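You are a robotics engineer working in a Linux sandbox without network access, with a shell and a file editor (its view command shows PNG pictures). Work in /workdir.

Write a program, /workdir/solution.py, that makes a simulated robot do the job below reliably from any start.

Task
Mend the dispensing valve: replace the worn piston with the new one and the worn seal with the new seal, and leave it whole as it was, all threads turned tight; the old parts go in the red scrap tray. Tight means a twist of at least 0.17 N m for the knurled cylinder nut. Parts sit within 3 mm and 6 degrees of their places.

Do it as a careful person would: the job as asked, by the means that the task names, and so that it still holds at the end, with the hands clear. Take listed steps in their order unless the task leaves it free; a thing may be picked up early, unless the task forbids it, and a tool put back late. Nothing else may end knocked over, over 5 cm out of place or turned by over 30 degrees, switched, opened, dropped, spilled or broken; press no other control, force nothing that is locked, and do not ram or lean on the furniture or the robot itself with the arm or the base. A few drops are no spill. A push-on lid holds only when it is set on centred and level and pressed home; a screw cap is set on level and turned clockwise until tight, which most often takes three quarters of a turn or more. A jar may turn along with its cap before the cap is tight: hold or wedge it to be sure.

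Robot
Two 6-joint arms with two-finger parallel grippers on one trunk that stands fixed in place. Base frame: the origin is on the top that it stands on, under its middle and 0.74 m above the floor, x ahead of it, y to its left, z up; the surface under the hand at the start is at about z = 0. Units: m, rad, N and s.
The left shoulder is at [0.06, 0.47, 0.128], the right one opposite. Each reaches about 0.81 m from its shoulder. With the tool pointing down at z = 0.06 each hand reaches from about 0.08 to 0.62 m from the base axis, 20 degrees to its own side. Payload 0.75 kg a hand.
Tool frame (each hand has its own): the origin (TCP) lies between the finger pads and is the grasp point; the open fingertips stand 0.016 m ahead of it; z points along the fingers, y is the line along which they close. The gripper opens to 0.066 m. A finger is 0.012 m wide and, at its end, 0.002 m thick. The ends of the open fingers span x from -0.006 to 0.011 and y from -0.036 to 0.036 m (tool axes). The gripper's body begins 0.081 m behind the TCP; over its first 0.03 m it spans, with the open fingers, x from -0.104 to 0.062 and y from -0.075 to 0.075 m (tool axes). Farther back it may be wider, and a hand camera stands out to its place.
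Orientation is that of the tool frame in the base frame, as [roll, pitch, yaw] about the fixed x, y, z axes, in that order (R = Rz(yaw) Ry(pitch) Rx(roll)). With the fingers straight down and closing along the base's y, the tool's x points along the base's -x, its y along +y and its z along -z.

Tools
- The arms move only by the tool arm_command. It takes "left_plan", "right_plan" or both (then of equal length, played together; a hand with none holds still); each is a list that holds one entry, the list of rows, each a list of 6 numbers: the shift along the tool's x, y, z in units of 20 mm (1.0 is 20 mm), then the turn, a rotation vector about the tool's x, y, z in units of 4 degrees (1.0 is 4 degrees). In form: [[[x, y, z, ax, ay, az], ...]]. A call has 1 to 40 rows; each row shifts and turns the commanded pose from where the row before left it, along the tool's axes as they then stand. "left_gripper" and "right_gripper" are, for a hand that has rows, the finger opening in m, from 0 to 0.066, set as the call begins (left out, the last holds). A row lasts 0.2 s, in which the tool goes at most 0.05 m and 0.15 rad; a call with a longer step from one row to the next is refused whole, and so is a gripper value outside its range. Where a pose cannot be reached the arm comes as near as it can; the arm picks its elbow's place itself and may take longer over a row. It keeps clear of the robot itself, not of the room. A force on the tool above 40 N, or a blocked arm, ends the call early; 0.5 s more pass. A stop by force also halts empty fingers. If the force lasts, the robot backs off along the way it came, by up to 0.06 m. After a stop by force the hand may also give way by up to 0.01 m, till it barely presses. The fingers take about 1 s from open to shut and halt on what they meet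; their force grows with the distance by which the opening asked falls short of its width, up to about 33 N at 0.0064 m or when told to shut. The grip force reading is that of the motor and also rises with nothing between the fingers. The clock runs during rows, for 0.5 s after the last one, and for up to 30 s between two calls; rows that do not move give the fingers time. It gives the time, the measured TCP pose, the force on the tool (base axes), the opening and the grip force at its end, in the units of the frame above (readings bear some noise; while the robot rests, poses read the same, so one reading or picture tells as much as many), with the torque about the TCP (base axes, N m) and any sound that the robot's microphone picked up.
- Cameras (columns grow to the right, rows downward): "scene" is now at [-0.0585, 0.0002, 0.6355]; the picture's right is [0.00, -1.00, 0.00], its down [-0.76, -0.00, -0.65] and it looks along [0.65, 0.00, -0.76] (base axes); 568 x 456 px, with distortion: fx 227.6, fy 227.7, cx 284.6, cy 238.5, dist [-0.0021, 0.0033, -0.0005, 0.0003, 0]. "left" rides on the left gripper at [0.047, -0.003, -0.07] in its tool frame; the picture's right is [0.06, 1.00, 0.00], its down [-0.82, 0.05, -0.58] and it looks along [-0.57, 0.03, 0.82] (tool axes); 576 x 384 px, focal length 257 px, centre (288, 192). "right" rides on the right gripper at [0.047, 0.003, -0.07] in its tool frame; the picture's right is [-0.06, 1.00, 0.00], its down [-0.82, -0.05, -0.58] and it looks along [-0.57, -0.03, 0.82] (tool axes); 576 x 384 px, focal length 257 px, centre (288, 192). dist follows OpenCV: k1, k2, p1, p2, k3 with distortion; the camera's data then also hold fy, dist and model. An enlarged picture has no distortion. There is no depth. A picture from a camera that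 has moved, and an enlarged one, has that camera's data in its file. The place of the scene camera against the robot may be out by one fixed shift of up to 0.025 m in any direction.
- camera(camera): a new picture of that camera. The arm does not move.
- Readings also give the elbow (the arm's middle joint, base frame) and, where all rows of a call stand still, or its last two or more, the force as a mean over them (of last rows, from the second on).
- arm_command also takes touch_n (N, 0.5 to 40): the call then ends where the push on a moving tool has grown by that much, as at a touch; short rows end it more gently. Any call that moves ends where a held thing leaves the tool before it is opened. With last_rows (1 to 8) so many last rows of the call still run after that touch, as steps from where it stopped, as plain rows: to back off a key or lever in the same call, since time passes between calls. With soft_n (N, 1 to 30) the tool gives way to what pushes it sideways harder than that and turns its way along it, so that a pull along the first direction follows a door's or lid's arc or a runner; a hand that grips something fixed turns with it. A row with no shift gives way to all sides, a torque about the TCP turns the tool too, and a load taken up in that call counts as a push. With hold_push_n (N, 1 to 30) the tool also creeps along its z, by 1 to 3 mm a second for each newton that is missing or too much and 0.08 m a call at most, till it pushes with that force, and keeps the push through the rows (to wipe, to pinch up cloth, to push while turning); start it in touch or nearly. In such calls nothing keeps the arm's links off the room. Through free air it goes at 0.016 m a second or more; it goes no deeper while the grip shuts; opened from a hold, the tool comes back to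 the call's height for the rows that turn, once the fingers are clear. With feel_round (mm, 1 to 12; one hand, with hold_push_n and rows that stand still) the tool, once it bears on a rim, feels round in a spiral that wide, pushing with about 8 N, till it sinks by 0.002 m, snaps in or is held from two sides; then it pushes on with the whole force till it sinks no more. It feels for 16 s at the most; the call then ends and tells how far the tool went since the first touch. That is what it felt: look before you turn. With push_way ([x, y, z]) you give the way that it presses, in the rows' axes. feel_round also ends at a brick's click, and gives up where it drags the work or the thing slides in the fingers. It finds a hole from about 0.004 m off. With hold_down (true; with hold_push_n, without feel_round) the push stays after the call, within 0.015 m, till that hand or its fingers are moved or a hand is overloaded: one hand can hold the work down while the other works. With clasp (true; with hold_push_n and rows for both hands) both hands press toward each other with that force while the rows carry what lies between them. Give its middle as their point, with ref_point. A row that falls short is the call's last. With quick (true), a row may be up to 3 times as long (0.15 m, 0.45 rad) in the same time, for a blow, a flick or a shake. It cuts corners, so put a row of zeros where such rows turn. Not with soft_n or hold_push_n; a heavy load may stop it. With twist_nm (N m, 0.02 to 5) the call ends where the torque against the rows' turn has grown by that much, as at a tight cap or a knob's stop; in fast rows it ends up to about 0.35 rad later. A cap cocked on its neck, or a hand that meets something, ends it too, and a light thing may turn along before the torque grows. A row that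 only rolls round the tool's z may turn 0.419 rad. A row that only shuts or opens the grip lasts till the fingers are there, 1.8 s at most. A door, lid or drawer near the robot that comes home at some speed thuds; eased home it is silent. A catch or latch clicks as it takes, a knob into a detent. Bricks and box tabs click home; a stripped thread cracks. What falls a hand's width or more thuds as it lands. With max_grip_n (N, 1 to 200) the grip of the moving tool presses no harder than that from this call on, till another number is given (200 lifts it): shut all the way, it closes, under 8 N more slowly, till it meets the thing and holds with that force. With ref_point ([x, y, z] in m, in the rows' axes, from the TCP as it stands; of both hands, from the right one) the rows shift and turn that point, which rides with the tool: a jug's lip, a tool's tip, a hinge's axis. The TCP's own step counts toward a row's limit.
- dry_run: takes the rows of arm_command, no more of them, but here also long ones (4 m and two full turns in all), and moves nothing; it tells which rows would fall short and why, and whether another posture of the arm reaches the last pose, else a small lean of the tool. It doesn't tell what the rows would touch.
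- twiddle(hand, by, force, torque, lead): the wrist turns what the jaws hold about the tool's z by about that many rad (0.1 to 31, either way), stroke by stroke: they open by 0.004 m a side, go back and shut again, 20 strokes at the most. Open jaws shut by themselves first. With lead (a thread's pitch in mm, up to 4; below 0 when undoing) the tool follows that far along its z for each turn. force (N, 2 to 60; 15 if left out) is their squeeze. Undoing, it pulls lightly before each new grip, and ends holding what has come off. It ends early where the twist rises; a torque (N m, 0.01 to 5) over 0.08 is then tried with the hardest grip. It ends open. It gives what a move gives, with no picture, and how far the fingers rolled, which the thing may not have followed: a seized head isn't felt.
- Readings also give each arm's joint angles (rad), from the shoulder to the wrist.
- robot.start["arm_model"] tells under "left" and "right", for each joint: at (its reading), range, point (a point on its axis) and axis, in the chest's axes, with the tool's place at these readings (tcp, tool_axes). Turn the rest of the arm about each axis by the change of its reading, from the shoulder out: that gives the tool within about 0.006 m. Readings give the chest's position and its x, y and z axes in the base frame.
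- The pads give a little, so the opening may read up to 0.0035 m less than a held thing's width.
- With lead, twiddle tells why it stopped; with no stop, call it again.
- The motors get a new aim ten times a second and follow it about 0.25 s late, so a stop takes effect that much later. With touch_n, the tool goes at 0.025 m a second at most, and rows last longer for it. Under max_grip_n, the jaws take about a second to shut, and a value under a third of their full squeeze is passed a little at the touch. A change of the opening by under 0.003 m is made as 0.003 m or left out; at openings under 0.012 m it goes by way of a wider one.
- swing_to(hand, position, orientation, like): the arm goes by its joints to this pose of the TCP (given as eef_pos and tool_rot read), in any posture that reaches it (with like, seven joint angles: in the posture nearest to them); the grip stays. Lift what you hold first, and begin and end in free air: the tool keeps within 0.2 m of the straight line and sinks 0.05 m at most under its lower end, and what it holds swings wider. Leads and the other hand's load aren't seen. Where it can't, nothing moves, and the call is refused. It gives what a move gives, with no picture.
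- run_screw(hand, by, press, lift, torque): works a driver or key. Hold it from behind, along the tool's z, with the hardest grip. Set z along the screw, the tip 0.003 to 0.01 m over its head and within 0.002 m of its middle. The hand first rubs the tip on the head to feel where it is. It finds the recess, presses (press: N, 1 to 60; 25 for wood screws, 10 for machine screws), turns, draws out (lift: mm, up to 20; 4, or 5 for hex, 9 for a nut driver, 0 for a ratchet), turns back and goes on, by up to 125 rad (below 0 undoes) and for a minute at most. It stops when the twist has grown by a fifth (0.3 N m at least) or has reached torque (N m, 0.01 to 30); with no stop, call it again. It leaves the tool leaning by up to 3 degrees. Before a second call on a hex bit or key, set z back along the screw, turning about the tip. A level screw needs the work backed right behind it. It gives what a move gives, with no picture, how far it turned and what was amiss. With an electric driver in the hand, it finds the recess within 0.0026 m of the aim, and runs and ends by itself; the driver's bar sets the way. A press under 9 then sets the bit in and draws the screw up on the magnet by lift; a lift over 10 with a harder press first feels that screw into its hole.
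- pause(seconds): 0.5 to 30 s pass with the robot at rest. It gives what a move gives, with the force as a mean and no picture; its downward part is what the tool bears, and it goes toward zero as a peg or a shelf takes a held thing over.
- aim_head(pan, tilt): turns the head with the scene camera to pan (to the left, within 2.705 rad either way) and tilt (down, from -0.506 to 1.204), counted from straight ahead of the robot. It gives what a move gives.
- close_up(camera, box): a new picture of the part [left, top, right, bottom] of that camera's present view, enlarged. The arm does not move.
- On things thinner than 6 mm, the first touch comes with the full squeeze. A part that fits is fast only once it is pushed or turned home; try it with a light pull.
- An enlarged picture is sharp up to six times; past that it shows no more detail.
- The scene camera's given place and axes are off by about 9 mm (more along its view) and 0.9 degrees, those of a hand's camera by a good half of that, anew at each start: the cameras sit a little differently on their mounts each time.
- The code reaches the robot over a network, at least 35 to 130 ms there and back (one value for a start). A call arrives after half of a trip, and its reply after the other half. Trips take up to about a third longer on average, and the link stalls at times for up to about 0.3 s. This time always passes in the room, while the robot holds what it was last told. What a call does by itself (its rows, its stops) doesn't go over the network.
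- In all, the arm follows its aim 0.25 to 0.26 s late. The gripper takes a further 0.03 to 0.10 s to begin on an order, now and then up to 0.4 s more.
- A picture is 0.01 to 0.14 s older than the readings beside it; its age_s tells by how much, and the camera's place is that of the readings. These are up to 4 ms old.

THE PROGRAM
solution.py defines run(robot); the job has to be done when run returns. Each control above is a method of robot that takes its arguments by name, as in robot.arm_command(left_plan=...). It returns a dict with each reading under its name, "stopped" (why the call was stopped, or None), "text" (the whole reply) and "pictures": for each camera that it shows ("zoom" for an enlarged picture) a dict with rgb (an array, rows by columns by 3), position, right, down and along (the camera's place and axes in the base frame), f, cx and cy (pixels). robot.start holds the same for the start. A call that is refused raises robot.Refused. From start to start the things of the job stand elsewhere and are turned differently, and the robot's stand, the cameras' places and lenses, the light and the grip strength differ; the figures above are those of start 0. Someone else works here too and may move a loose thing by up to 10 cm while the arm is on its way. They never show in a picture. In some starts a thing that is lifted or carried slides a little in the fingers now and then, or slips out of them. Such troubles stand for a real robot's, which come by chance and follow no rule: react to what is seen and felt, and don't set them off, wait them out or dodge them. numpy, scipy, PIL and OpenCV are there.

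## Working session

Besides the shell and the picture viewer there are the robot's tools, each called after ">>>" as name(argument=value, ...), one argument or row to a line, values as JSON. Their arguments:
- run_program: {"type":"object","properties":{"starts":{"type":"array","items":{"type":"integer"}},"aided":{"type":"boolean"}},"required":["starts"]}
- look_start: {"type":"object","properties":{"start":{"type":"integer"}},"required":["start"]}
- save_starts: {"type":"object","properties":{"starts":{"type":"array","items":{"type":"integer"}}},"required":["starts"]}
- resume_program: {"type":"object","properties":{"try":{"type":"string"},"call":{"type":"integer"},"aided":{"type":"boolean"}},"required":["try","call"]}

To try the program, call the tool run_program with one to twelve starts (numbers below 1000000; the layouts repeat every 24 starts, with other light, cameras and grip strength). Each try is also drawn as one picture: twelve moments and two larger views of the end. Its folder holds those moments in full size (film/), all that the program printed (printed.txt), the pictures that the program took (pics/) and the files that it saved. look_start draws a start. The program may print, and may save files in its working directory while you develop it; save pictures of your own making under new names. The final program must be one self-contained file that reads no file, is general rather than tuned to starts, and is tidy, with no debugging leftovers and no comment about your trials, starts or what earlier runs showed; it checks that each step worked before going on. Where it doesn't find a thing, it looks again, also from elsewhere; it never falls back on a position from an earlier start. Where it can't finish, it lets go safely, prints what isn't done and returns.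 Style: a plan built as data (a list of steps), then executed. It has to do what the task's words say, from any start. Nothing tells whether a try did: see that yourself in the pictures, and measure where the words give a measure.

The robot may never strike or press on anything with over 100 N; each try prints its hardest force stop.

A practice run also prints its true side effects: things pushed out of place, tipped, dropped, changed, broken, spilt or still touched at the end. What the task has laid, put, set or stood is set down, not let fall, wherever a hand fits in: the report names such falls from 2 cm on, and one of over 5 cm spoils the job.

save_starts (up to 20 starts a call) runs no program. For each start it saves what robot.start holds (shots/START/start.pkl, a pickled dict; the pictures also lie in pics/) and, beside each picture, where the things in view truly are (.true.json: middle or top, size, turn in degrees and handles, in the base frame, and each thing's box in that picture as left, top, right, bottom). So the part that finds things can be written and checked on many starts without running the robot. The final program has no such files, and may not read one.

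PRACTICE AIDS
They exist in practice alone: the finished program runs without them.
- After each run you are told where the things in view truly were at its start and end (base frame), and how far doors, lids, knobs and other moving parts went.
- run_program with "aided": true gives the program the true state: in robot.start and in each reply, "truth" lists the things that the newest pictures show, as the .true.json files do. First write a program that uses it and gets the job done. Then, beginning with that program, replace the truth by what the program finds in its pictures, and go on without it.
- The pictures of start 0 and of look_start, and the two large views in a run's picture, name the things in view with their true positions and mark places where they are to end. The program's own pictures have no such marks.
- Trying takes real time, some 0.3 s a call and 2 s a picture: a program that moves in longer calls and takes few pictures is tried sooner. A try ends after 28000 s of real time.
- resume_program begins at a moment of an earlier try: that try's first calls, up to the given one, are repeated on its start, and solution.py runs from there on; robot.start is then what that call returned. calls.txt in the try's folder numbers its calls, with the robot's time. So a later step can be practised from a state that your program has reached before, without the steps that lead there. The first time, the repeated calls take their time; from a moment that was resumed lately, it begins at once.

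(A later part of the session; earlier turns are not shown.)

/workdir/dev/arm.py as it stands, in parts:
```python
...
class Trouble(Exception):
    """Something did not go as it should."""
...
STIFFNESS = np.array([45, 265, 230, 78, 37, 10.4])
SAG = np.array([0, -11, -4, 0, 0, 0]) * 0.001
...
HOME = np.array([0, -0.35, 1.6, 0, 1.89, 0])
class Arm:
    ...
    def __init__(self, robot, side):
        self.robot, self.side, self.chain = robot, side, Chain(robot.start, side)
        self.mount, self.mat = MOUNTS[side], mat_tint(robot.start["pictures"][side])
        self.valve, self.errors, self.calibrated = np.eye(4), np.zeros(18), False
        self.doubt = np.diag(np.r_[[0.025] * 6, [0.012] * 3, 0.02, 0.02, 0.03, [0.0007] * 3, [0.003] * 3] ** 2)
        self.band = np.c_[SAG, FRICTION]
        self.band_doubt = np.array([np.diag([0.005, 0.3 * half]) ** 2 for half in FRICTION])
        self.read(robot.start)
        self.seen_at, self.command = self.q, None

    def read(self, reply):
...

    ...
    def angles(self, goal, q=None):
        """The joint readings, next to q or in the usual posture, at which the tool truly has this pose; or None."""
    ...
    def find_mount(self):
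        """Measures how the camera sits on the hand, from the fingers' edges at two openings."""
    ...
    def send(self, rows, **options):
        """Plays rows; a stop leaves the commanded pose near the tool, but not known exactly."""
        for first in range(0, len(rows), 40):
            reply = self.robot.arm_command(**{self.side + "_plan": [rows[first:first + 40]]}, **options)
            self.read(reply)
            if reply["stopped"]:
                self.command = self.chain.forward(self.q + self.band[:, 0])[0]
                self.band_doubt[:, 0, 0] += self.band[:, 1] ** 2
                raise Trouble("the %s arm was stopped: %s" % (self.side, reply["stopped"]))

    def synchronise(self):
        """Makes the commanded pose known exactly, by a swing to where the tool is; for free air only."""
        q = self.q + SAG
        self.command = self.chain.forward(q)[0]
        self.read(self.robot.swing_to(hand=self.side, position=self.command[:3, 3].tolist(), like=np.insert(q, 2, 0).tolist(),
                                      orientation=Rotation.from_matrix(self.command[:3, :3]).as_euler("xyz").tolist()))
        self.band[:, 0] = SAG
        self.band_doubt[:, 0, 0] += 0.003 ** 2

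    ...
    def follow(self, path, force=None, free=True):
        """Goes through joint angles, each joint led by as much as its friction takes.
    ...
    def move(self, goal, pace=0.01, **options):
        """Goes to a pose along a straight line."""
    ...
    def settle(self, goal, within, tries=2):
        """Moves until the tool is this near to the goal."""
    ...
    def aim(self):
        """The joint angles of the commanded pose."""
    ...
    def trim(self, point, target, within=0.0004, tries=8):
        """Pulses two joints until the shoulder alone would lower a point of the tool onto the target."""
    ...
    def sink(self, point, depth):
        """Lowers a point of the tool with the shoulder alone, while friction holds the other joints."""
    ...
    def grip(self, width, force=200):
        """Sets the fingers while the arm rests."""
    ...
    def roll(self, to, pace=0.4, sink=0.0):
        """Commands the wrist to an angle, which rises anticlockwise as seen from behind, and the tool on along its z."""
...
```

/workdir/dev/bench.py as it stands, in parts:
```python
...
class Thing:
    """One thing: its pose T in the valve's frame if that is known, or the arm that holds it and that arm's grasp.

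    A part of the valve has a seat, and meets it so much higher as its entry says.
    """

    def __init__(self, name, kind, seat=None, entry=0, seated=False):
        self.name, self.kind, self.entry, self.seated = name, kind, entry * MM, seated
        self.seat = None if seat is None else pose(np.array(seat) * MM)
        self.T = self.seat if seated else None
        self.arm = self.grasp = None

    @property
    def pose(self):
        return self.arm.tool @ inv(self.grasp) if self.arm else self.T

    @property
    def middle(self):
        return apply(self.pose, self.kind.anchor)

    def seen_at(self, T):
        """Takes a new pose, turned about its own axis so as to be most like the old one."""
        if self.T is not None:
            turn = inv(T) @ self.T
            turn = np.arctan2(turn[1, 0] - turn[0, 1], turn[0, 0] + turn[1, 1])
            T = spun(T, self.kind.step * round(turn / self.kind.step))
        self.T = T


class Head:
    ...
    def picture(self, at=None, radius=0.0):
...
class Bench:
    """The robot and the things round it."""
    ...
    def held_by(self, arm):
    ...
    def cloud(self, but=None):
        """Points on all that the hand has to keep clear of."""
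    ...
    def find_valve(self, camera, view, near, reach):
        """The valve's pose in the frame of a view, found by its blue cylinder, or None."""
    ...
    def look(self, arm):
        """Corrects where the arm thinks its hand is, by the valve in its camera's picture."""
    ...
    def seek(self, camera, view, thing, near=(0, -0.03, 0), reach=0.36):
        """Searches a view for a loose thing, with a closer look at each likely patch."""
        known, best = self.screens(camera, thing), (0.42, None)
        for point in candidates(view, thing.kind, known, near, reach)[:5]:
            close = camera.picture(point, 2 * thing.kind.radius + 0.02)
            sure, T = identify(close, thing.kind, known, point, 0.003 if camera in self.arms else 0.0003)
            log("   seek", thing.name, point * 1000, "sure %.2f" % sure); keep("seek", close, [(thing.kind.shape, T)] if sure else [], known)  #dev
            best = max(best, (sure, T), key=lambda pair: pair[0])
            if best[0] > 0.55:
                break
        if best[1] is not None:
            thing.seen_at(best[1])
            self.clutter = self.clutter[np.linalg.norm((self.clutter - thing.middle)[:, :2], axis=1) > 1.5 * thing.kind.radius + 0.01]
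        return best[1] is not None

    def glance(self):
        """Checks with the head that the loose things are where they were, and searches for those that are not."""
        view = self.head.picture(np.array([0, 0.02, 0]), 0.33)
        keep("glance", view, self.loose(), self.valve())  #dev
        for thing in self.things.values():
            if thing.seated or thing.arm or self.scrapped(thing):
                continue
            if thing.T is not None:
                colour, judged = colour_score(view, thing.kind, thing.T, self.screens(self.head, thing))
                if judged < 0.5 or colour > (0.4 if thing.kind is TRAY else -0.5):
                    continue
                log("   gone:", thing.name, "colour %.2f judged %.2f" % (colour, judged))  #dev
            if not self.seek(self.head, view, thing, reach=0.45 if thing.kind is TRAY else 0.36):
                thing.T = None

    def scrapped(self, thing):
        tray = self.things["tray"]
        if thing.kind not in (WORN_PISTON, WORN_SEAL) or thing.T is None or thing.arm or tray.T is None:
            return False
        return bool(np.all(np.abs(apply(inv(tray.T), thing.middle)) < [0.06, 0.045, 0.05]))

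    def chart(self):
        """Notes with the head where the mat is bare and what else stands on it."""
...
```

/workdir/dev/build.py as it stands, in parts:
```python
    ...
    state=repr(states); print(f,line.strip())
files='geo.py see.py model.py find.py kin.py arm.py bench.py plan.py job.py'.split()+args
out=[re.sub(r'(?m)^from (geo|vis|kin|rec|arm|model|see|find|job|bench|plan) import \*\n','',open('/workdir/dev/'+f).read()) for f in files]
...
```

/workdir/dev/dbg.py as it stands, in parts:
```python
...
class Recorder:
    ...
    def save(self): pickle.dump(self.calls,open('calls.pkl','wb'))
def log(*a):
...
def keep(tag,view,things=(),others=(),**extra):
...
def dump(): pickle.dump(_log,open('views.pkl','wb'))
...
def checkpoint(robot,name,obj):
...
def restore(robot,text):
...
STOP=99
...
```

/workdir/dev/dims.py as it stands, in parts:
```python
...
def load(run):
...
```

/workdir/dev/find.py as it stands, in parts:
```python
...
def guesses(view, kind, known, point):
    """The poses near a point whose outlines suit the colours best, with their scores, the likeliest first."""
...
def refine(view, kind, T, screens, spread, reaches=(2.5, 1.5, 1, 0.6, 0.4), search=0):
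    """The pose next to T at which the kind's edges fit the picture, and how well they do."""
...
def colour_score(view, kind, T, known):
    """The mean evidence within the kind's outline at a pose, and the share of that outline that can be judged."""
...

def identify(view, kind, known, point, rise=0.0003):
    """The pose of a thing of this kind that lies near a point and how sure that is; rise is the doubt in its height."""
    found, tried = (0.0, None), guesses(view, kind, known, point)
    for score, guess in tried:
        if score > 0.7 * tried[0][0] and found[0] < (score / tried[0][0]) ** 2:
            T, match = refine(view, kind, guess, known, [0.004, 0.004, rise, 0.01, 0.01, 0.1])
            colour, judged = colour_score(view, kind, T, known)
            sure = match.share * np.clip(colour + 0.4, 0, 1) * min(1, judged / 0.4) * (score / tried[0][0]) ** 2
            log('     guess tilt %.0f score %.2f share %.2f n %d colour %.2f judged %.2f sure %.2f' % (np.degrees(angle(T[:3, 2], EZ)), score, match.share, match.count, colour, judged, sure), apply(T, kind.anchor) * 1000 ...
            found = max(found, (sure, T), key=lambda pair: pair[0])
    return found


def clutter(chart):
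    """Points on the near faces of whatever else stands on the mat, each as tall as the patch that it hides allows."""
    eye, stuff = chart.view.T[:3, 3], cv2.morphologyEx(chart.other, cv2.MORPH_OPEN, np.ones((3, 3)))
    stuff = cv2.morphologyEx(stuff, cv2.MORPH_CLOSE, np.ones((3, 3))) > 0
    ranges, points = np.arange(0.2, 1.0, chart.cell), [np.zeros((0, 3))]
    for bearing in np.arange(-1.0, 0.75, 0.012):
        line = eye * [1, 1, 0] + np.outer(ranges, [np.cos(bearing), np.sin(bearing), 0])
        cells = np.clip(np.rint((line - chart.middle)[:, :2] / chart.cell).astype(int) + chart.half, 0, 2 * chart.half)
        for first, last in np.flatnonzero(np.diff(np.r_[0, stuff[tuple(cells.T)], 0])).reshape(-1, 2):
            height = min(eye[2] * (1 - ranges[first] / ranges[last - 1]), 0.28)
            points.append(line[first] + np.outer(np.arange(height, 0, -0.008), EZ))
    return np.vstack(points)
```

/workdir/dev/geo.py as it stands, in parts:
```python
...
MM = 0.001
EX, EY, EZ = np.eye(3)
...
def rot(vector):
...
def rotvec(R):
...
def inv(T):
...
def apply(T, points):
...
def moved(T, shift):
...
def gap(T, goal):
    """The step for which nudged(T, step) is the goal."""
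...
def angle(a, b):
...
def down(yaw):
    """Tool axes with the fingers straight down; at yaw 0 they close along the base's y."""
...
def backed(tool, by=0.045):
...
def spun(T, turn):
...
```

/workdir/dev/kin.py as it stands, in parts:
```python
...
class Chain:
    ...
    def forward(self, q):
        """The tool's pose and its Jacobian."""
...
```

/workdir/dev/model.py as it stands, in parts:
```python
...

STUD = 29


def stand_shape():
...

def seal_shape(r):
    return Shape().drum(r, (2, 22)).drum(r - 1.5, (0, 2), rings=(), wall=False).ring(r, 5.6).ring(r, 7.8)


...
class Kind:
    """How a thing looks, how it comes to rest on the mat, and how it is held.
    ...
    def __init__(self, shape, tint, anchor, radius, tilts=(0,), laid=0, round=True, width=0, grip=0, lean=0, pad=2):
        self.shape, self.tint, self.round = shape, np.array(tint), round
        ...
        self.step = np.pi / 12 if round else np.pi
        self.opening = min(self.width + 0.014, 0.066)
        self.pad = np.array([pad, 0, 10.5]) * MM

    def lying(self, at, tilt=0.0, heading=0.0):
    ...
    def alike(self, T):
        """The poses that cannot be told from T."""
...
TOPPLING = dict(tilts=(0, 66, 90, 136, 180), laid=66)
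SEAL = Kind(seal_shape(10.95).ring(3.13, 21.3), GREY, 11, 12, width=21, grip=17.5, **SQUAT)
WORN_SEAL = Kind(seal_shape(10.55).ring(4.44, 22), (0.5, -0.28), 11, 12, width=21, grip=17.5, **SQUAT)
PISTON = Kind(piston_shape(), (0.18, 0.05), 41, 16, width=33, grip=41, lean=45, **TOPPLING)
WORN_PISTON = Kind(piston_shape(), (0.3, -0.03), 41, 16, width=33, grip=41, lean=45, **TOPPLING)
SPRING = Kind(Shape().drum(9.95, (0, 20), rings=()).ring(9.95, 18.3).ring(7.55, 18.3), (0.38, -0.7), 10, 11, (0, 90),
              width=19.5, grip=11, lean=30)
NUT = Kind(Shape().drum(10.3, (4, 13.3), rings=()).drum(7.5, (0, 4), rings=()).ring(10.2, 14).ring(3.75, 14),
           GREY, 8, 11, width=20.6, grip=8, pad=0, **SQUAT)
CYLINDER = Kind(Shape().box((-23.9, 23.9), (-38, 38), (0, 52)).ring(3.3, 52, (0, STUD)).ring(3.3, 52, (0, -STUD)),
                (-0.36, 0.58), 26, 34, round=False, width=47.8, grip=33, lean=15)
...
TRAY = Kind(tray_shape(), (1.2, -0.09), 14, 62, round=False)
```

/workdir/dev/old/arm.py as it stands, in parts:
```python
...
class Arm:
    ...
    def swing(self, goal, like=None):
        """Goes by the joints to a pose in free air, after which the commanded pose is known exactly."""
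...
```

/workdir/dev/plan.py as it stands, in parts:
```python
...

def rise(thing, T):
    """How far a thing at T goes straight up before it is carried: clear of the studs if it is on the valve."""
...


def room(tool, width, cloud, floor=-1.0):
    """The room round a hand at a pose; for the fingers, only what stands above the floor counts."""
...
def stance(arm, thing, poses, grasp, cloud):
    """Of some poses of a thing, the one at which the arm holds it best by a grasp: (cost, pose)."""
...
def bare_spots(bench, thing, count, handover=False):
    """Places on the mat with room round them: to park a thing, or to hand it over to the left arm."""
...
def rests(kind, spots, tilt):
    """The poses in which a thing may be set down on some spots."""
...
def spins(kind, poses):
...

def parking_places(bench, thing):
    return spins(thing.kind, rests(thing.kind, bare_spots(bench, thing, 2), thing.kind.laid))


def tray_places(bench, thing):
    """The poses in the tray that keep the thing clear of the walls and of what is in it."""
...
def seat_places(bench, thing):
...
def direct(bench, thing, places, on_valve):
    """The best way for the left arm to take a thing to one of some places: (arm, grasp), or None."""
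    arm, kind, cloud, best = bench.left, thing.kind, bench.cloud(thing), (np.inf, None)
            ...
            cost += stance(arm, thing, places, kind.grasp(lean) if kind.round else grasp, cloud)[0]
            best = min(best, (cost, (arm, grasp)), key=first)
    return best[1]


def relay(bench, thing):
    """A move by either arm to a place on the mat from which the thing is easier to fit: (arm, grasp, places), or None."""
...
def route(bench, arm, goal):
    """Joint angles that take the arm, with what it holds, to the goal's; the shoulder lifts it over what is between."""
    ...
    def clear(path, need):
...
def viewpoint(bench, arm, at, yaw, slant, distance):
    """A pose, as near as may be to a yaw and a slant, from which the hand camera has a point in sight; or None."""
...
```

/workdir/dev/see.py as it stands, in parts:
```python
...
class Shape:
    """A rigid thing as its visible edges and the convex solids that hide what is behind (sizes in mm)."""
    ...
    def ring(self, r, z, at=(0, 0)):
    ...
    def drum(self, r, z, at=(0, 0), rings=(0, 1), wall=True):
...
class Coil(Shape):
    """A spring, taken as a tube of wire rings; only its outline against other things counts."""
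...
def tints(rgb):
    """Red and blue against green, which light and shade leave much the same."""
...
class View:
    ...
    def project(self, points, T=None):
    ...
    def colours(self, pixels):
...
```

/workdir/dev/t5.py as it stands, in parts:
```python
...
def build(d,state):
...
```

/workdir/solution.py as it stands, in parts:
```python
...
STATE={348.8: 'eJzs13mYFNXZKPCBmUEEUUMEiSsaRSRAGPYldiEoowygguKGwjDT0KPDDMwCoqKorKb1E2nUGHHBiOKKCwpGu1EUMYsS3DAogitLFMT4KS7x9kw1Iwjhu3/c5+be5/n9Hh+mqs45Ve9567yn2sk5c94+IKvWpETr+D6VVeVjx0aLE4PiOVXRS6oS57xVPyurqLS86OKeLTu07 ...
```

View /workdir/pics/a.png

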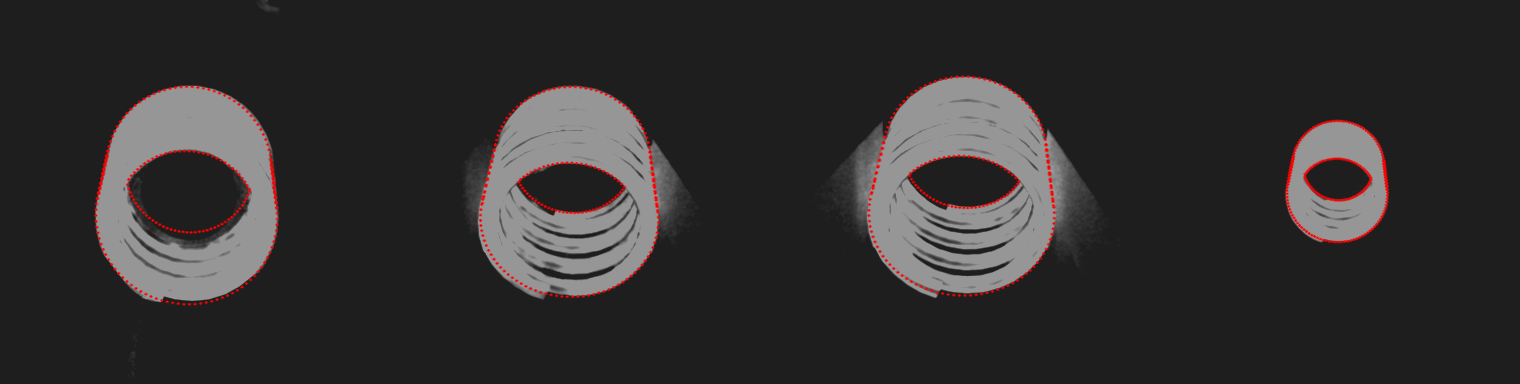

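```bash
cd /workdir/dev; python3 - <<'EOF'
import json,numpy as np
np.set_printoptions(precision=0,suppress=True)
out=[]
for s in range(24):
    T={}
    for c in ('scene','left','right'):
        for t in json.load(open(f'../shots/{s}/pics/000_{c}.true.json'))['things']: T[t['name']]=t
    V=np.array(T['blue air cylinder']['centre'])
    out.append('%d V%s s%s p%s%s'%(s,V[:2]*1000,*[(np.array(T[n]['centre'])-V)[:2]*1000 if n in T else None for n in ('new seal','new piston')],T['new piston'].get('tilt') or ''))
print('; '.join(out))
EOF
cat > t17.py <<'EOF'
from dims import *
v=[v for v in load('019_start8') if v.info['tag']=='valve'][0]
z=np.arange(76,124,3.); P=np.c_[0*z-24,0*z,z]*MM
print(z); print((tints(v.colours(v.project(P)[None])[0])-v.mat).T)
EOF
python3 t17.py
```

```text
0 V[300.  50.] s[100.   5.] p[-106. -257.]135; 1 V[300.  50.] s[159. -30.] p[-123. -138.]; 2 V[250. 150.] s[ -88. -164.] p[-212.   -7.]136; 3 V[300.  50.] s[  29. -276.] p[72. 88.]; 4 V[300.  50.] s[ -40. -145.] p[-71. -60.]; 5 V[300.  50.] s[-105.   41.] p[ 181. -157.]; 6 V[300.  50.] s[112.   4.] p[-121. -100.]90; 7 V[300.  50.] s[ -50. -231.] p[-111.  -24.]; 8 V[250. 100.] s[  18. -110.] p[ -45. -101.]; 9 V[250. 100.] s[-28. 102.] p[ 25. -87.]135; 10 V[300.  50.] s[108. -17.] p[   2. -143.]; 11 V[250.  50.] s[134. -67.] p[-132. -103.]136; 12 V[300.  50.] s[ 19. 128.] p[-66. -85.]; 13 V[300. 150.] s[ -82. -261.] p[-126. -157.]136; 14 V[300.  50.] s[72.  3.] p[-95.  66.]; 15 V[300.  50.] s[-125.  -27.] p[ 39. 136.]; 16 V[300.  50.] s[-128.  112.] p[ 79. -44.]; 17 V[300. 100.] s[-114.  -18.] p[82. 55.]; 18 V[300.  50.] s[ 43. 119.] p[ 184. -145.]; 19 V[250. 100.] s[  28. -144.] p[  45. -223.]; 20 V[300.  50.] s[-160.   13.] p[-36. 140.]136; 21 V[300.  50.] s[114.  68.] p[  31. -199.]; 22 V[300.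 100.] s[  27. -191.] p[  31. -143.]; 23 V[250. 100.] s[-99. -24.] p[ -75. -176.]136
[ 76.  79.  82.  85.  88.  91.  94.  97. 100. 103. 106. 109. 112. 115. 118. 121.]
[[-0.39 -0.41 -0.41 -0.42 -0.4  -0.4  -0.43 -0.41 -0.43 -0.18  0.15  0.04  0.02  0.11 -0.35 -0.42]
 [ 0.56  0.56  0.57  0.55  0.55  0.55  0.56  0.57  0.56  0.31  0.01  0.02 -0.02  0.12  0.56  0.57]]
```

```bash
cd /workdir/dev; cp job.py old/job_v1.py; python3 - <<'EOF'
s=open('model.py').read()
s=s.replace('''def seal_shape(r):
    return Shape().drum(r, (2, 22)).drum(r - 1.5, (0, 2), rings=(), wall=False).ring(r, 5.6).ring(r, 7.8)
''','''def seal_shape():
    return Shape().drum(11.03, (1.3, 22)).drum(9.7, (0, 1.3), rings=(), wall=False).ring(11.03, 4.4).ring(11.03, 7.3)
''')
s=s.replace("seal_shape(10.95).ring(3.13, 21.3)","seal_shape().ring(3.13, 21.3)").replace("seal_shape(10.55).ring(4.44, 22)","seal_shape().ring(4.55, 22)")
s=s.replace('''SPRING = Kind(Shape().drum(9.95, (0, 20), rings=()).ring(9.95, 18.3).ring(7.55, 18.3), (0.38, -0.7), 10, 11, (0, 90),
              width=19.5, grip=11, lean=30)''','''SPRING = Kind(Coil(8.95, 1.17, 20), (0.38, -0.7), 10, 11, (0, 90), width=19.5, grip=11, lean=30)''')
s=s.replace('''        self.pad = np.array([pad, 0, 10.5]) * MM
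''','''        self.pad, self.height = np.array([pad, 0, 10.5]) * MM, np.vstack(shape.corners)[:, 2].max()
''')
s=s.replace('''STUD = 29
''','''STUD = 29
PORT = np.array([-24, 0, 38]) * MM
''')
open('model.py','w').write(s)

s=open('bench.py').read()
s=s.replace('''        self.arm = self.grasp = None
''','''        self.arm = self.grasp = self.last_seen = None
''')
s=s.replace('''    def seen_at(self, T):''','''    @property
    def height(self):
        """How far it is above its seat."""
        return self.pose[2, 3] - self.seat[2, 3]

    def over_seat(self, within):
        return np.linalg.norm((self.pose - self.seat)[:2, 3]) < within

    def lost(self):
        self.last_seen = self.last_seen if self.pose is None else self.middle * [1, 1, 0]
        self.T, self.arm, self.seated = None, None, False

    def seen_at(self, T):''')
s=s.replace('''            thing.seen_at(best[1])
            self.clutter = self.clutter[np.linalg.norm((self.clutter - thing.middle)[:, :2], axis=1) > 1.5 * thing.kind.radius + 0.01]
        return best[1] is not None
''','''            self.note(thing, best[1])
        return best[1] is not None

    def note(self, thing, T):
        """Takes in where a loose thing was seen; what is in the tray goes with it."""
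        if thing.kind is TRAY and thing.T is not None:
            for part in filter(self.scrapped, list(self.things.values())):
                part.T = moved(part.T, (T - thing.T)[:3, 3])
        thing.seen_at(T)
        self.clutter = self.clutter[np.linalg.norm((self.clutter - thing.middle)[:, :2], axis=1) > 1.5 * thing.kind.radius + 0.01]
''')
s=s.replace('''            if not self.seek(self.head, view, thing, reach=0.45 if thing.kind is TRAY else 0.36):
                thing.T = None
''','''                thing.last_seen = thing.middle
            if thing.last_seen is None or not self.seek(self.head, view, thing, thing.last_seen, 0.16):
                if not self.seek(self.head, view, thing, reach=0.45 if thing.kind is TRAY else 0.36):
                    thing.lost()
''')
s=s.replace('''    def scrapped(self, thing):''','''    def port_shows(self):
        """Whether the head sees the cylinder's port on the side that faces the robot."""
        port = apply(self.things["cylinder"].seat, PORT)
        view = self.head.picture(port, 0.04)
        keep("port", view, self.valve())  #dev
        return (tints(view.colours(view.project([[port]])))[0, 0] - view.mat)[1] < CYLINDER.tint[1] / 2

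    def scrapped(self, thing):''')
open('bench.py','w').write(s)

s=open('arm.py').read()
s=s.replace('''        self.seen_at, self.command = self.q, None
''','''        self.seen_at, self.command, self.in_step = self.q, None, False
''')
s=s.replace('''                self.command = self.chain.forward(self.q + self.band[:, 0])[0]
''','''                self.command, self.in_step = self.chain.forward(self.q + self.band[:, 0])[0], False
''')
s=s.replace('''        self.band[:, 0] = SAG
''','''        self.band[:, 0], self.in_step = SAG, True
''')
open('arm.py','w').write(s)
EOF
cat > job.py <<'EOF'
from plan import *
# ---------------------------------------------------------------- moving and looking

def go(bench, arm, q):
    """Takes an arm to joint angles by a free way."""
    arm.follow(route(bench, arm, q))
    if not arm.in_step:
        arm.synchronise()
    if np.abs(arm.q - q).max() > 0.06:
        raise Trouble("the %s arm did not get there" % arm.side)


def withdraw(bench, *arms):
    for arm in arms:
        if np.abs(arm.q - HOME).max() > 0.07:
            go(bench, arm, HOME)


def travel(bench, arm, tool):
    """Takes a hand to a pose, with the other arm out of its way."""
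    withdraw(bench, bench.right if arm is bench.left else bench.left)
    q = arm.angles(tool)
    if q is None:
        raise Trouble("the %s arm cannot reach there" % arm.side)
    go(bench, arm, q)
    log("   travel t %.0f miss" % arm.last["clock"], gap(tool, arm.tool) * 1000, "q", q)  #dev


def calibrate(bench, arm):
    """Finds out where the arm's camera and hand truly are, from its fingers and from several views of the valve."""
    side, sights = (1 if arm is bench.left else -1), 0
    mounted = arm.find_mount()
    for yaw, slant in ((-1.0, -0.5), (-0.1, -0.3), (-1.8, -0.3), (-1.2, -0.1), (-0.6, -0.7), (-1.5, -0.7)):
        tool = viewpoint(bench, arm, EZ * 0.07, side * yaw, slant, 0.16 if arm.calibrated else 0.19)
        if tool is not None:
            travel(bench, arm, tool)
            mounted = mounted or arm.find_mount()
            if mounted and bench.look(arm):
                arm.calibrated, sights = True, sights + 1
            if sights == 3:
                return
    if sights < 2:
        raise Trouble("the %s hand's camera does not make out the valve" % arm.side)


def scout(bench, thing, place):
    """Searches round a place for a loose thing with the camera of a hand."""
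    for arm in sorted(bench.arms, key=lambda arm: (arm is bench.right) != (apply(inv(arm.base), place)[1] < -0.12)):
        way = place - apply(arm.base, arm.chain.points[1])
        tool = viewpoint(bench, arm, place, np.arctan2(way[1], way[0]), -0.5, 0.24)
        if tool is not None:
            if not arm.calibrated:
                calibrate(bench, arm)
            arm.grip(0.066)
            travel(bench, arm, tool)
            return bench.seek(arm, arm.picture(), thing, place, 0.25)
    return False


def locate(bench, thing):
    """Makes sure where a thing is: by the head, then with the arms out of its sight, then by the hands' cameras."""
    bench.glance()
    if thing.T is None:
        withdraw(bench, *bench.arms)
        bench.glance()
        bench.chart()
    places = [thing.last_seen, *np.array([[0.1, 0, 0], [0.05, -0.15, 0], [0.05, 0.2, 0], [-0.15, 0.1, 0], [-0.15, -0.15, 0]])]
    if thing.T is None and not any(scout(bench, thing, place) for place in places if place is not None):
        raise Trouble("the %s is nowhere to be seen" % thing.name)


def measure(bench, arm, thing, T, tilt=0.02, rises=(0,)):
    """Fits a thing, expected at T or some mm higher, in a close picture from a hand's camera; None if it is not there."""
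    kind, best = thing.kind, (0.45, None)
    view, screens = arm.picture(apply(T, kind.anchor), 1.4 * kind.radius + 0.012), bench.screens(arm, thing)
    shifts = [EZ * rise * MM for rise in rises] + [view.T[:3, k] * way * MM for way in (2, -2, 4.5, -4.5) for k in (1, 0)]
    for shift in shifts:
        found, match = refine(view, kind, moved(T, shift), screens, [0.003] * 3 + [tilt] * 3)
        if match.count > 12:
            best = max(best, (match.share, found), key=first)
        if best[0] > 0.8:
            break
    log("   measure", thing.name, "share %.2f n %d" % (best[0], match.count), gap(T @ pose(kind.anchor), best[1] @ pose(kind.anchor)) * 1000 if best[1] is not None else "NONE %.2f" % match.share); keep("measure", view, [(kind.shape, found if best[1] is None else best[1])], screens)  #dev
    return best[1]


def sight(bench, arm, thing):
    """Takes a close look at a thing near the hand, and tells whether it is about where it was expected."""
    kind, before = thing.kind, thing.T
    if thing.seated:
        bench.look(arm)
        T = measure(bench, arm, thing, thing.T, rises=(0, 3, 6, 9))
        thing.seated = T is not None and np.linalg.norm((T - thing.seat)[:2, 3]) < 0.004
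        if thing.seated:
            thing.T = moved(before, (T - before)[:3, 3] * [0, 0, 1])
            return True
    else:
        view, known = arm.picture(thing.middle, 2 * kind.radius + 0.02), bench.screens(arm, thing)
        sure, T = identify(view, kind, known, thing.middle, 0.003, before)
        log("   sight", thing.name, "sure %.2f" % sure, gap(thing.T, T)[:3] * 1000 if sure else ""); keep("sight", view, [(thing.kind.shape, T)] if sure else [], known)  #dev
        if sure > 0.3:
            bench.note(thing, T)
            change = gap(before @ pose(kind.anchor), thing.T @ pose(kind.anchor))
            return np.linalg.norm(change[:3]) < 0.015 and np.linalg.norm(change[3:]) < 0.3
    if not bench.seek(arm, arm.picture(), thing, thing.middle * [1, 1, 0], 0.2):
        thing.lost()
    return False


# ---------------------------------------------------------------- taking and putting

def gripped(arm, thing):
    return -0.004 < arm.width - thing.kind.width < 0.003


def close_on(arm, thing, force=200):
    arm.grip(0, force)
    if not gripped(arm, thing):
        raise Trouble("the fingers have missed the %s" % thing.name)


def check_hold(bench, arm, thing):
    """Makes sure that the thing is in the fingers, and measures how it sits there."""
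    T = measure(bench, arm, thing, thing.pose, 0.08) if gripped(arm, thing) else None
    if T is None:
        raise Trouble("the %s is not held as it should be" % thing.name)
    thing.grasp = inv(T) @ arm.tool


def reach_for(bench, arm, thing, grasp):
    """Brings the open fingers round a thing."""
    if not arm.calibrated:
        calibrate(bench, arm)
    arm.grip(thing.kind.opening)
    travel(bench, arm, backed(thing.T @ grasp))
    if not sight(bench, arm, thing):
        raise Trouble("the %s is not where it was" % thing.name)
    arm.move(thing.T @ grasp)
    if thing.seated:
        bench.look(arm)
    else:
        T = measure(bench, arm, thing, thing.T)
        if T is None:
            raise Trouble("the %s is not between the fingers" % thing.name)
        thing.T = T
    arm.settle(thing.T @ grasp, 0.0012)


def take(bench, arm, thing, grasp):
    """Grips a thing and lifts it clear."""
    reach_for(bench, arm, thing, grasp)
    close_on(arm, thing)
    if thing.seated and thing.kind is NUT:
        unscrew(bench, arm, thing)
    thing.arm, thing.grasp, thing.seated = arm, grasp, False
    lift(arm, thing)
    check_hold(bench, arm, thing)


def lift(arm, thing):
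    start, by = arm.tool, rise(thing.pose)
    arm.move(moved(start, EZ * by), pace=0.006, free=False)
    if arm.tool[2, 3] - start[2, 3] < by / 3:
        raise Trouble("the %s does not come away" % thing.name)


def release(arm, thing, T):
    """Opens the fingers and draws them off a thing that is then at T."""
    arm.grip(thing.kind.opening)
    thing.arm, thing.T = None, T
    arm.move(backed(arm.tool), pace=0.008)


def hover(bench, arm, thing, places):
    """Carries the held thing to over the handiest of some places, and gives that place."""
    _, place = stance(arm, thing, places, thing.grasp, bench.cloud(thing))
    if place is None:
        raise Trouble("there is no room to put the %s" % thing.name)
    travel(bench, arm, moved(place @ thing.grasp, EZ * rise(place)))
    return place


def set_down(bench, arm, thing, places, tray=None):
    """Sets the held thing down on the mat, or in the tray."""
    place = hover(bench, arm, thing, places)
    if tray:
        before = tray.T
        if not sight(bench, arm, tray):
            raise Trouble("the tray is not where it was")
        place = moved(place, (tray.T - before)[:3, 3] * [1, 1, 0])
    check_hold(bench, arm, thing)
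    arm.move(moved(place @ thing.grasp, -0.002 * EZ), pace=0.005, free=False)
    release(arm, thing, moved(place, (thing.middle - apply(place, thing.kind.anchor)) * [1, 1, 0]))
    sight(bench, arm, thing)


def fetch(bench, thing, places):
    """Takes a thing into the left hand, held so that it can be put at one of its places; by way of the mat if need be."""
    for _ in range(5):
        locate(bench, thing)
        way = direct(bench, thing, places(bench, thing), thing.seated or places is seat_places)
        if way is not None:
            return take(bench, bench.left, thing, way)
        way = None if thing.seated else relay(bench, thing)
        if way is None:
            break
        arm, grasp, rest = way
        take(bench, arm, thing, grasp)
        set_down(bench, arm, thing, rest)
    raise Trouble("the %s cannot be got at" % thing.name)


def empty_hands(bench):
    """After a mishap, leaves what is still held at a safe place and draws the hands back."""
    for arm in bench.arms:
        thing = bench.held_by(arm)
        if thing and not gripped(arm, thing):
            if thing.over_seat(0.008):
                thing.arm, thing.T, thing.seated = None, thing.seat, True
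            else:
                thing.lost()
        elif thing and thing.over_seat(0.004) and thing.height < 0.012:
            thing.seated = True
            return release(arm, thing, moved(thing.seat, EZ * thing.height))
        elif thing:
            if thing.over_seat(0.02):
                arm.move(moved(arm.tool, EZ * rise(thing.pose)), pace=0.006, free=False)
            T = measure(bench, arm, thing, thing.pose, 0.3, (0, -6, -12))
            thing.grasp = thing.grasp if T is None else inv(T) @ arm.tool
            return set_down(bench, arm, thing, parking_places(bench, thing, any_way=True))
        if room(arm.tool, arm.width, bench.cloud()) < 0.015:
            arm.grip(np.clip(arm.width + 0.01, 0.034, 0.066))
            arm.move(backed(arm.tool))


# ---------------------------------------------------------------- fitting

def insert(bench, arm, thing):
    """Lowers the held thing into the mouth of its seat, feeling round if it is caught there; gives the seat as found."""
    seat = hover(bench, arm, thing, seat_places(bench, thing))
    for offset in np.array([[0, 0, 0], [0, 0, 0], [1.5, 0, 0], [-1.5, 0, 0], [0, 1.5, 0], [0, -1.5, 0]]) * MM:
        mouth = moved(seat, offset + EZ * thing.entry)
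        arm.move(moved(mouth @ thing.grasp, EZ * 0.005))
        bench.look(arm)
        check_hold(bench, arm, thing)
        arm.settle(moved(mouth @ thing.grasp, EZ * 0.004), 0.002)
        foot = inv(thing.grasp)[:3, 3]
        arm.trim(foot, mouth[:3, 3])
        arm.sink(foot, thing.height - thing.entry + 0.005)
        log("   sunk to", (thing.pose[:3, 3] - seat[:3, 3]) * 1000, "entry", thing.entry * 1000, "tilt", thing.pose[:2, 2] * 1000)  #dev
        if thing.height < thing.entry - 0.0015:
            return moved(seat, (thing.pose - seat)[:3, 3] * [0.5, 0.5, 0])
    raise Trouble("the %s does not go in" % thing.name)


def push_home(arm, thing, seat):
    arm.move(moved(seat @ thing.grasp, -0.001 * EZ), pace=0.005, free=False)
    log("   lowered to", (thing.pose[:3, 3] - thing.seat[:3, 3]) * 1000)  #dev
    for force in (6, 14):
        if thing.height > 0.001:
            arm.move(moved(arm.tool, -0.001 * EZ), force=-force * EZ)
            log("   pushed with", force, (thing.pose[:3, 3] - thing.seat[:3, 3]) * 1000, arm.last)  #dev
    if thing.height > 0.012:
        raise Trouble("the %s is stuck above its seat" % thing.name)


def press(bench, arm, thing):
    """Presses on top of a seated thing with the fingertips."""
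    tips = pose(EZ * thing.kind.height, down(-np.pi / 2)) @ pose(-np.array([3.4, 0, 16]) * MM)
    _, T = stance(arm, thing, thing.kind.alike(thing.T), tips, bench.cloud(thing))
    if T is None:
        raise Trouble("there is no room to press the %s home" % thing.name)
    arm.grip(0.012 if thing.kind is SEAL else 0.004)
    arm.move(moved(T @ tips, EZ * 0.006))
    bench.look(arm)
    arm.settle(moved(T @ tips, EZ * 0.004), 0.0015)
    arm.move(moved(T @ tips, -EZ * thing.height), pace=0.003, force=-24 * EZ)
    log("   pressed to", (apply(arm.tool, inv(tips)[:3, 3]) - thing.seat[:3, 3]) * 1000, arm.last)  #dev
    arm.move(backed(T @ tips), pace=0.008, free=False)
    arm.grip(thing.kind.opening)


def sits(bench, arm, thing):
    """Whether a look shows the thing down in its seat."""
    return sight(bench, arm, thing) and abs(thing.height) < 0.002


# ---------------------------------------------------------------- the nuts

PITCH = 0.001
STROKE = 2.85


def regrip(bench, arm, nut, to):
    """Lets go of a nut on its stud, turns the wrist back and centres the open fingers on the nut again."""
    arm.grip(nut.kind.opening - 0.004)
    arm.roll(to)
    T = measure(bench, arm, nut, nut.T, 0.01)
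    if T is None or np.linalg.norm((T - nut.seat)[:2, 3]) > 0.004:
        raise Trouble("the %s is not on its stud" % nut.name)
    nut.T = moved(nut.T, (T - nut.T)[:3, 3] * [0, 0, 0.5])
    level = pose(apply(nut.T, nut.kind.grasp(0)[:3, 3]), swing(arm.tool[:3, 2], -EZ) @ arm.tool[:3, :3])
    arm.settle(level, 0.0012)


def turn(arm, nut, to, sink=0.0):
    start = arm.q[5]
    arm.roll(to, sink=sink)
    nut.T = moved(nut.T, EZ * max(PITCH * (arm.q[5] - start) / (2 * np.pi), -nut.height))


def unscrew(bench, arm, nut):
    """Undoes the gripped nut stroke by stroke, until a light pull lifts it."""
    for _ in range(16):
        turn(arm, nut, STROKE)
        if nut.height > 0.0045:
            before = arm.tool
            arm.move(moved(before, EZ * 0.005), pace=0.003, free=False)
            log("   stroke: height %.1f pulled %.1f" % (nut.height * 1000, (arm.tool - before)[2, 3] * 1000))  #dev
            if arm.tool[2, 3] - before[2, 3] > 0.0027:
                return
        regrip(bench, arm, nut, -STROKE)
        close_on(arm, nut)
    raise Trouble("the %s does not come off" % nut.name)


def twist(arm):
    """The clockwise torque on what the fingers hold, from how far the wrist lags."""
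    return STIFFNESS[5] * (arm.q[5] + arm.band[5, 0] - arm.aim[5] - arm.band[5, 1])


def screw_on(bench, arm, nut):
    """Runs the nut, which rests on its stud, down with a grip so light that it slips there, and then tightens it."""
    for _ in range(14):
        close_on(arm, nut, 8)
        turn(arm, nut, -STROKE, 0.003)
        log("   run down: height %.1f" % (nut.height * 1000), arm.tool[:3, 3] * 1000, "twist %.3f" % twist(arm), arm.last)  #dev
        if twist(arm) > 0.07:
            break
        regrip(bench, arm, nut, STROKE)
    else:
        raise Trouble("the %s does not run down" % nut.name)
    regrip(bench, arm, nut, 1.5)
    close_on(arm, nut)
    for _ in range(40):
        arm.roll(arm.aim[5] - 0.012)
        log("   tighten q6 %.4f twist %.3f" % (arm.q[5], twist(arm)), arm.last)  #dev
        if twist(arm) > 0.27:
            return
    raise Trouble("the %s does not get tight" % nut.name)


# ---------------------------------------------------------------- the steps; each tells whether its aim is reached

def survey(bench, _):
    for arm in bench.arms:
        arm.synchronise()
        withdraw(bench, arm)
    for pan, tilt in ((0.15, 1.05), (-0.1, 0.95), (0.4, 0.95)):
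        bench.head.turn(pan, tilt)
        valve = bench.find_valve(bench.head, bench.head.picture(), np.array([0.3, 0.05, 0]), 0.3)
        if valve is not None:
            bench.head.fix = inv(valve)
            for arm in bench.arms:
                arm.valve = pose(valve[:3, 3] * [1, 1, 0], rot(EZ * rotvec(valve)[2]))
            bench.glance()
            bench.chart()
            return True
    raise Trouble("the valve is nowhere to be seen")


def get_ready(bench, _):
    calibrate(bench, bench.left)
    return True


def find(bench, thing):
    locate(bench, thing)
    return True


def take_off(bench, thing):
    if thing.seated:
        fetch(bench, thing, parking_places)
        set_down(bench, bench.left, thing, parking_places(bench, thing))
    locate(bench, thing)
    return True


def scrap(bench, thing):
    locate(bench, bench.things["tray"])
    locate(bench, thing)
    if not bench.scrapped(thing):
        fetch(bench, thing, tray_places)
        set_down(bench, bench.left, thing, tray_places(bench, thing), bench.things["tray"])
    return bench.scrapped(thing)


def fit_on(bench, thing):
    arm = bench.left
    if thing.seated:
        travel(bench, arm, backed(thing.T @ direct(bench, thing, [thing.seat], True)))
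    else:
        fetch(bench, thing, seat_places)
        seat = insert(bench, arm, thing)
        push_home(arm, thing, seat)
        thing.seated = True
        release(arm, thing, moved(thing.seat, EZ * max(thing.height, 0)))
    if not sight(bench, arm, thing):
        return False
    if thing.kind is SEAL or (thing.height > 0.002 and thing.kind is not SPRING):
        press(bench, arm, thing)
        sight(bench, arm, thing)
    if thing.seated and thing.kind is CYLINDER:
        withdraw(bench, arm)
        if not bench.port_shows():
            thing.T = spun(thing.seat, np.pi)
    if thing.seated and np.all(np.abs(gap(thing.T, thing.seat)) < [0.002] * 3 + [0.1] * 3):
        return True
    take_off(bench, thing)
    return False


def fasten(bench, nut):
    arm = bench.left
    if nut.seated:
        reach_for(bench, arm, nut, direct(bench, nut, [nut.seat], True))
    else:
        fetch(bench, nut, seat_places)
        insert(bench, arm, nut)
        nut.T, nut.arm, nut.seated = moved(nut.seat, EZ * nut.height), None, True
    screw_on(bench, arm, nut)
    release(arm, nut, nut.seat)
    return sight(bench, arm, nut) and abs(nut.height) < 0.002


def stand_back(bench, _):
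    withdraw(bench, *bench.arms)
    return True


PLAN = [
    ("look over the bench", survey, None),
    ("find out where the left hand truly is", get_ready, None),
    ("find the new seal", find, "new seal"),
    ("find the new piston", find, "new piston"),
    ("take off the left nut", take_off, "left nut"),
    ("take off the right nut", take_off, "right nut"),
    ("take off the cylinder", take_off, "cylinder"),
    ("take off the spring", take_off, "spring"),
    ("put the worn piston in the tray", scrap, "worn piston"),
    ("put the worn seal in the tray", scrap, "worn seal"),
    ("fit the new seal", fit_on, "new seal"),
    ("fit the new piston", fit_on, "new piston"),
    ("fit the spring", fit_on, "spring"),
    ("fit the cylinder", fit_on, "cylinder"),
    ("screw the right nut tight", fasten, "right nut"),
    ("screw the left nut tight", fasten, "left nut"),
    ("take the hands clear", stand_back, None),
]


def carry_out(bench, step, name):
    """Tries a step until its aim is reached, emptying the hands after each mishap; tells whether it was."""
    for attempt in range(6):
        try:
            if attempt:
                empty_hands(bench)
            if step(bench, bench.things.get(name)):
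                return True
        except (Trouble, bench.robot.Refused) as trouble:
            print("Trouble: %s." % trouble)
            log("  TROUBLE", trouble, "| call", bench.robot.number()); bench.robot.troubled()  #dev
    return False


def run(robot):
    bench = Bench(robot)
    for number, (words, step, name) in enumerate(PLAN):
        if not carry_out(bench, step, name):
            carry_out(bench, stand_back, None)
            print("Not done: %s." % "; ".join(words for words, _, _ in PLAN[number:-1]))
            return
    print("The valve is mended.")
EOF
python3 - <<'EOF'
s=open('/workdir/dev/plan.py').read()
s=s.replace("def rise(thing, T):","def rise(T):").replace("rise(thing, T)","rise(T)")
s=s.replace('''def parking_places(bench, thing):
    return spins(thing.kind, rests(thing.kind, bare_spots(bench, thing, 2), thing.kind.laid))
''','''def parking_places(bench, thing, any_way=False):
    kind, spots = thing.kind, bare_spots(bench, thing, 2)
    return spins(kind, [T for tilt in (kind.tilts if any_way else [kind.laid]) for T in rests(kind, spots, tilt)])
''')
s=s.replace("The best way for the left arm to take a thing to one of some places: (arm, grasp), or None.","The best grasp by which the left arm can take a thing to one of some places, or None.")
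s=s.replace("best = min(best, (cost, (arm, grasp)), key=first)","best = min(best, (cost, grasp), key=first)")
open('/workdir/dev/plan.py','w').write(s)
s=open('/workdir/dev/find.py').read()
old=s[s.index('def identify('):s.index('def clutter(')]
new='''def identify(view, kind, known, point, rise=0.0003, expected=None):
    """The pose of a thing of this kind that lies near a point and how sure that is; rise is the doubt in its height."""
    found, tried = (0.0, None), guesses(view, kind, known, point)
    tried = [((score / tried[0][0]) ** 2, guess) for score, guess in tried]
    for weight, guess in [(1.3, expected)] * (expected is not None) + tried:
        if weight > max(0.5, found[0]):
            T, match = refine(view, kind, guess, known, [0.004, 0.004, rise, 0.01, 0.01, 0.1])
            colour, judged = colour_score(view, kind, T, known)
            sure = weight * match.share * np.clip(colour + 0.4, 0, 1) * min(1, judged / 0.4)
            log('     guess tilt %.0f weight %.2f share %.2f n %d colour %.2f judged %.2f sure %.2f' % (np.degrees(angle(T[:3, 2], EZ)), weight, match.share, match.count, colour, judged, sure), apply(T, kind.anchor) * 1000)  #dev
            found = max(found, (sure, T), key=lambda pair: pair[0])
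    return found


'''
s=s.replace(old,new)
open('/workdir/dev/find.py','w').write(s)
s=open('/workdir/dev/dbg.py').read()
s=s[:s.index('STOP=99')]+'''STOP=99
TROUBLES=99
class Halt(Exception): pass
def _troubled(self):
    self.troubles=self.__dict__.get('troubles',0)+1
    if self.troubles>=TROUBLES: raise Halt('too many troubles')
Recorder.troubled=_troubled
def run(robot):
    if STATE:
        robot,(k0,bench)=restore(robot,STATE[min(STATE,key=lambda t:abs(t-robot.start.get('clock',0)))])
        k0=k0+2*(k0>2) if isinstance(k0,int) else [w for w,_,_ in PLAN].index(k0)
        for a in bench.arms: a.__dict__.setdefault('in_step',True)
        for t in bench.things.values(): t.__dict__.setdefault('last_seen',None)
    else: robot=Recorder(robot); k0,bench=0,Bench(robot)
    try:
        for k,(words,action,name) in enumerate(PLAN):
            if k0<=k<STOP:
                log('==',k,words,'call',robot.number(),'t %.0f'%bench.left.last['clock'])
                if not carry_out(bench,action,name):
                    print('NOT DONE',words); log('NOT DONE'); carry_out(bench,stand_back,None); break
                if k+1<len(PLAN): checkpoint(robot,'s%02d'%(k+1),(PLAN[k+1][0],bench))
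    except Exception:
        log(traceback.format_exc()); print(traceback.format_exc()[-120:])
    finally: dump(); robot.save()
'''
open('/workdir/dev/dbg.py','w').write(s)
EOF
cat > lg.sh <<'EOF'
#!/bin/bash
# lg.sh run [from-step-regex] : condensed log
awk -v s="${2:-^==}" '$0~s{on=1} on' /workdir/runs/$1/log.txt | grep -v "guess tilt" | awk '/^      \[d/{printf " %s",$1;next}{printf "\n%s",$0}END{print ""}' | sed -e 's/  */ /g' -e "s/'left_//g" -e "s/, 'sound': None, 'stopped': None//" | cut -c1-${W:-190}
EOF
chmod +x lg.sh; echo "TROUBLES=2" > stop.py; ls ../runs/020_start8/ck*; python3 build.py dbg.py stop.py --state ../runs/020_start8/ck_s07_208.pkl
```

```text
../runs/020_start8/ck_s07_208.pkl
../runs/020_start8/ck_s07_208.pkl 208 385.5 s close_up
```

>>> resume_program(
  try="020_start8",
  call=208,
)

```text
start 8: the program ran to its end; ended at 773 s after 218 calls; force stops 2, the hardest at 65 N; side effects: none; picture: runs/022_start8/film.png
truly, at the start (base frame, m): new seal middle [0.268, -0.01, 0.011], turned -147.0 degrees; new piston middle [0.205, -0.001, 0.029], turned -176.0 degrees; blue air cylinder middle [0.25, 0.1, 0.098], turned -90.0 degrees; knurled cylinder nut middle [0.25, 0.129, 0.131], turned -90.0 degrees; knurled cylinder nut middle [0.25, 0.071, 0.131], turned -90.0 degrees; scrap top [0.25, 0.365, 0.004], turned -90.0 degrees; red scrap tray middle [0.25, 0.365, 0.014], turned -90.0 degrees; manifold bar middle [0.222, -0.55, 0.035], turned -90.0 degrees; knurled coil nut middle [0.385, -0.416, 0.007], turned -90.0 degrees; blue valve coil middle [0.293, -0.335, 0.016], turned -90.0 degrees; knurled coil nut middle [0.385, -0.358, 0.007], turned -90.0 degrees; black valve coil middle [0.201, -0.335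, 0.016], turned -90.0 degrees; valve island leaflet middle [0.559, -0.55, 0.133], turned -90.0 degrees; valve leaflet middle [0.53, 0.159, 0.133], turned -80.0 degrees; black valve coil middle [0.293, -0.273, 0.016], turned -90.0 degrees; knurled coil nut middle [0.385, -0.3, 0.007], turned -90.0 degrees
truly, at the end (base frame, m): blue air cylinder middle [0.25, 0.1, 0.098], turned -90.0 degrees; knurled cylinder nut middle [0.25, 0.24, 0.007], turned 113.0 degrees; knurled cylinder nut middle [0.25, 0.071, 0.131], turned 23.0 degrees; worn piston middle [0.252, 0.354, 0.017], turned 48.0 degrees; worn seal middle [0.211, 0.365, 0.015], turned 0.0 degrees; scrap top [0.251, 0.364, 0.004], turned -90.0 degrees; piston holder middle [0.35, -0.035, 0.019], turned -90.0 degrees; valve leaflet middle [0.53, 0.159, 0.133], turned -80.0 degrees; red scrap tray middle [0.251, 0.364, 0.014], turned -90.0 degrees; manifold bar middle [0.222, -0.55, 0.035], turned -90.0 degrees; knurled coil nut middle [0.385, -0.416, 0.007], turned -90.0 degrees; blue valve coil middle [0.293, -0.335, 0.016], turned -90.0 degrees; knurled coil nut middle [0.385, -0.358, 0.007], turned -90.0 degrees; black valve coil middle [0.201, -0.335, 0.016], turned -90.0 degrees; valve island leaflet middle [0.559, -0.55, 0.133], turned -90.0 degrees; black valve coil middle [0.293, -0.273, 0.016], turned -90.0 degrees
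Trouble: the left arm was stopped: stopped in row 10 (left hand): the force on the tool passed its limit at 63 N (the readings are from after the stop); the commanded pose is now the measured one.
Trouble: the left arm was stopped: stopped in row 10 (left hand): the force on the tool passed its limit at 65 N (the readings are from after the stop); the commanded pose is now the measured one.
'too many troubles')
                                ^^^^^^^^^^^^^^^^^^^^^^^^^^^^^^^
<run_path>.Halt: too many troubles
```

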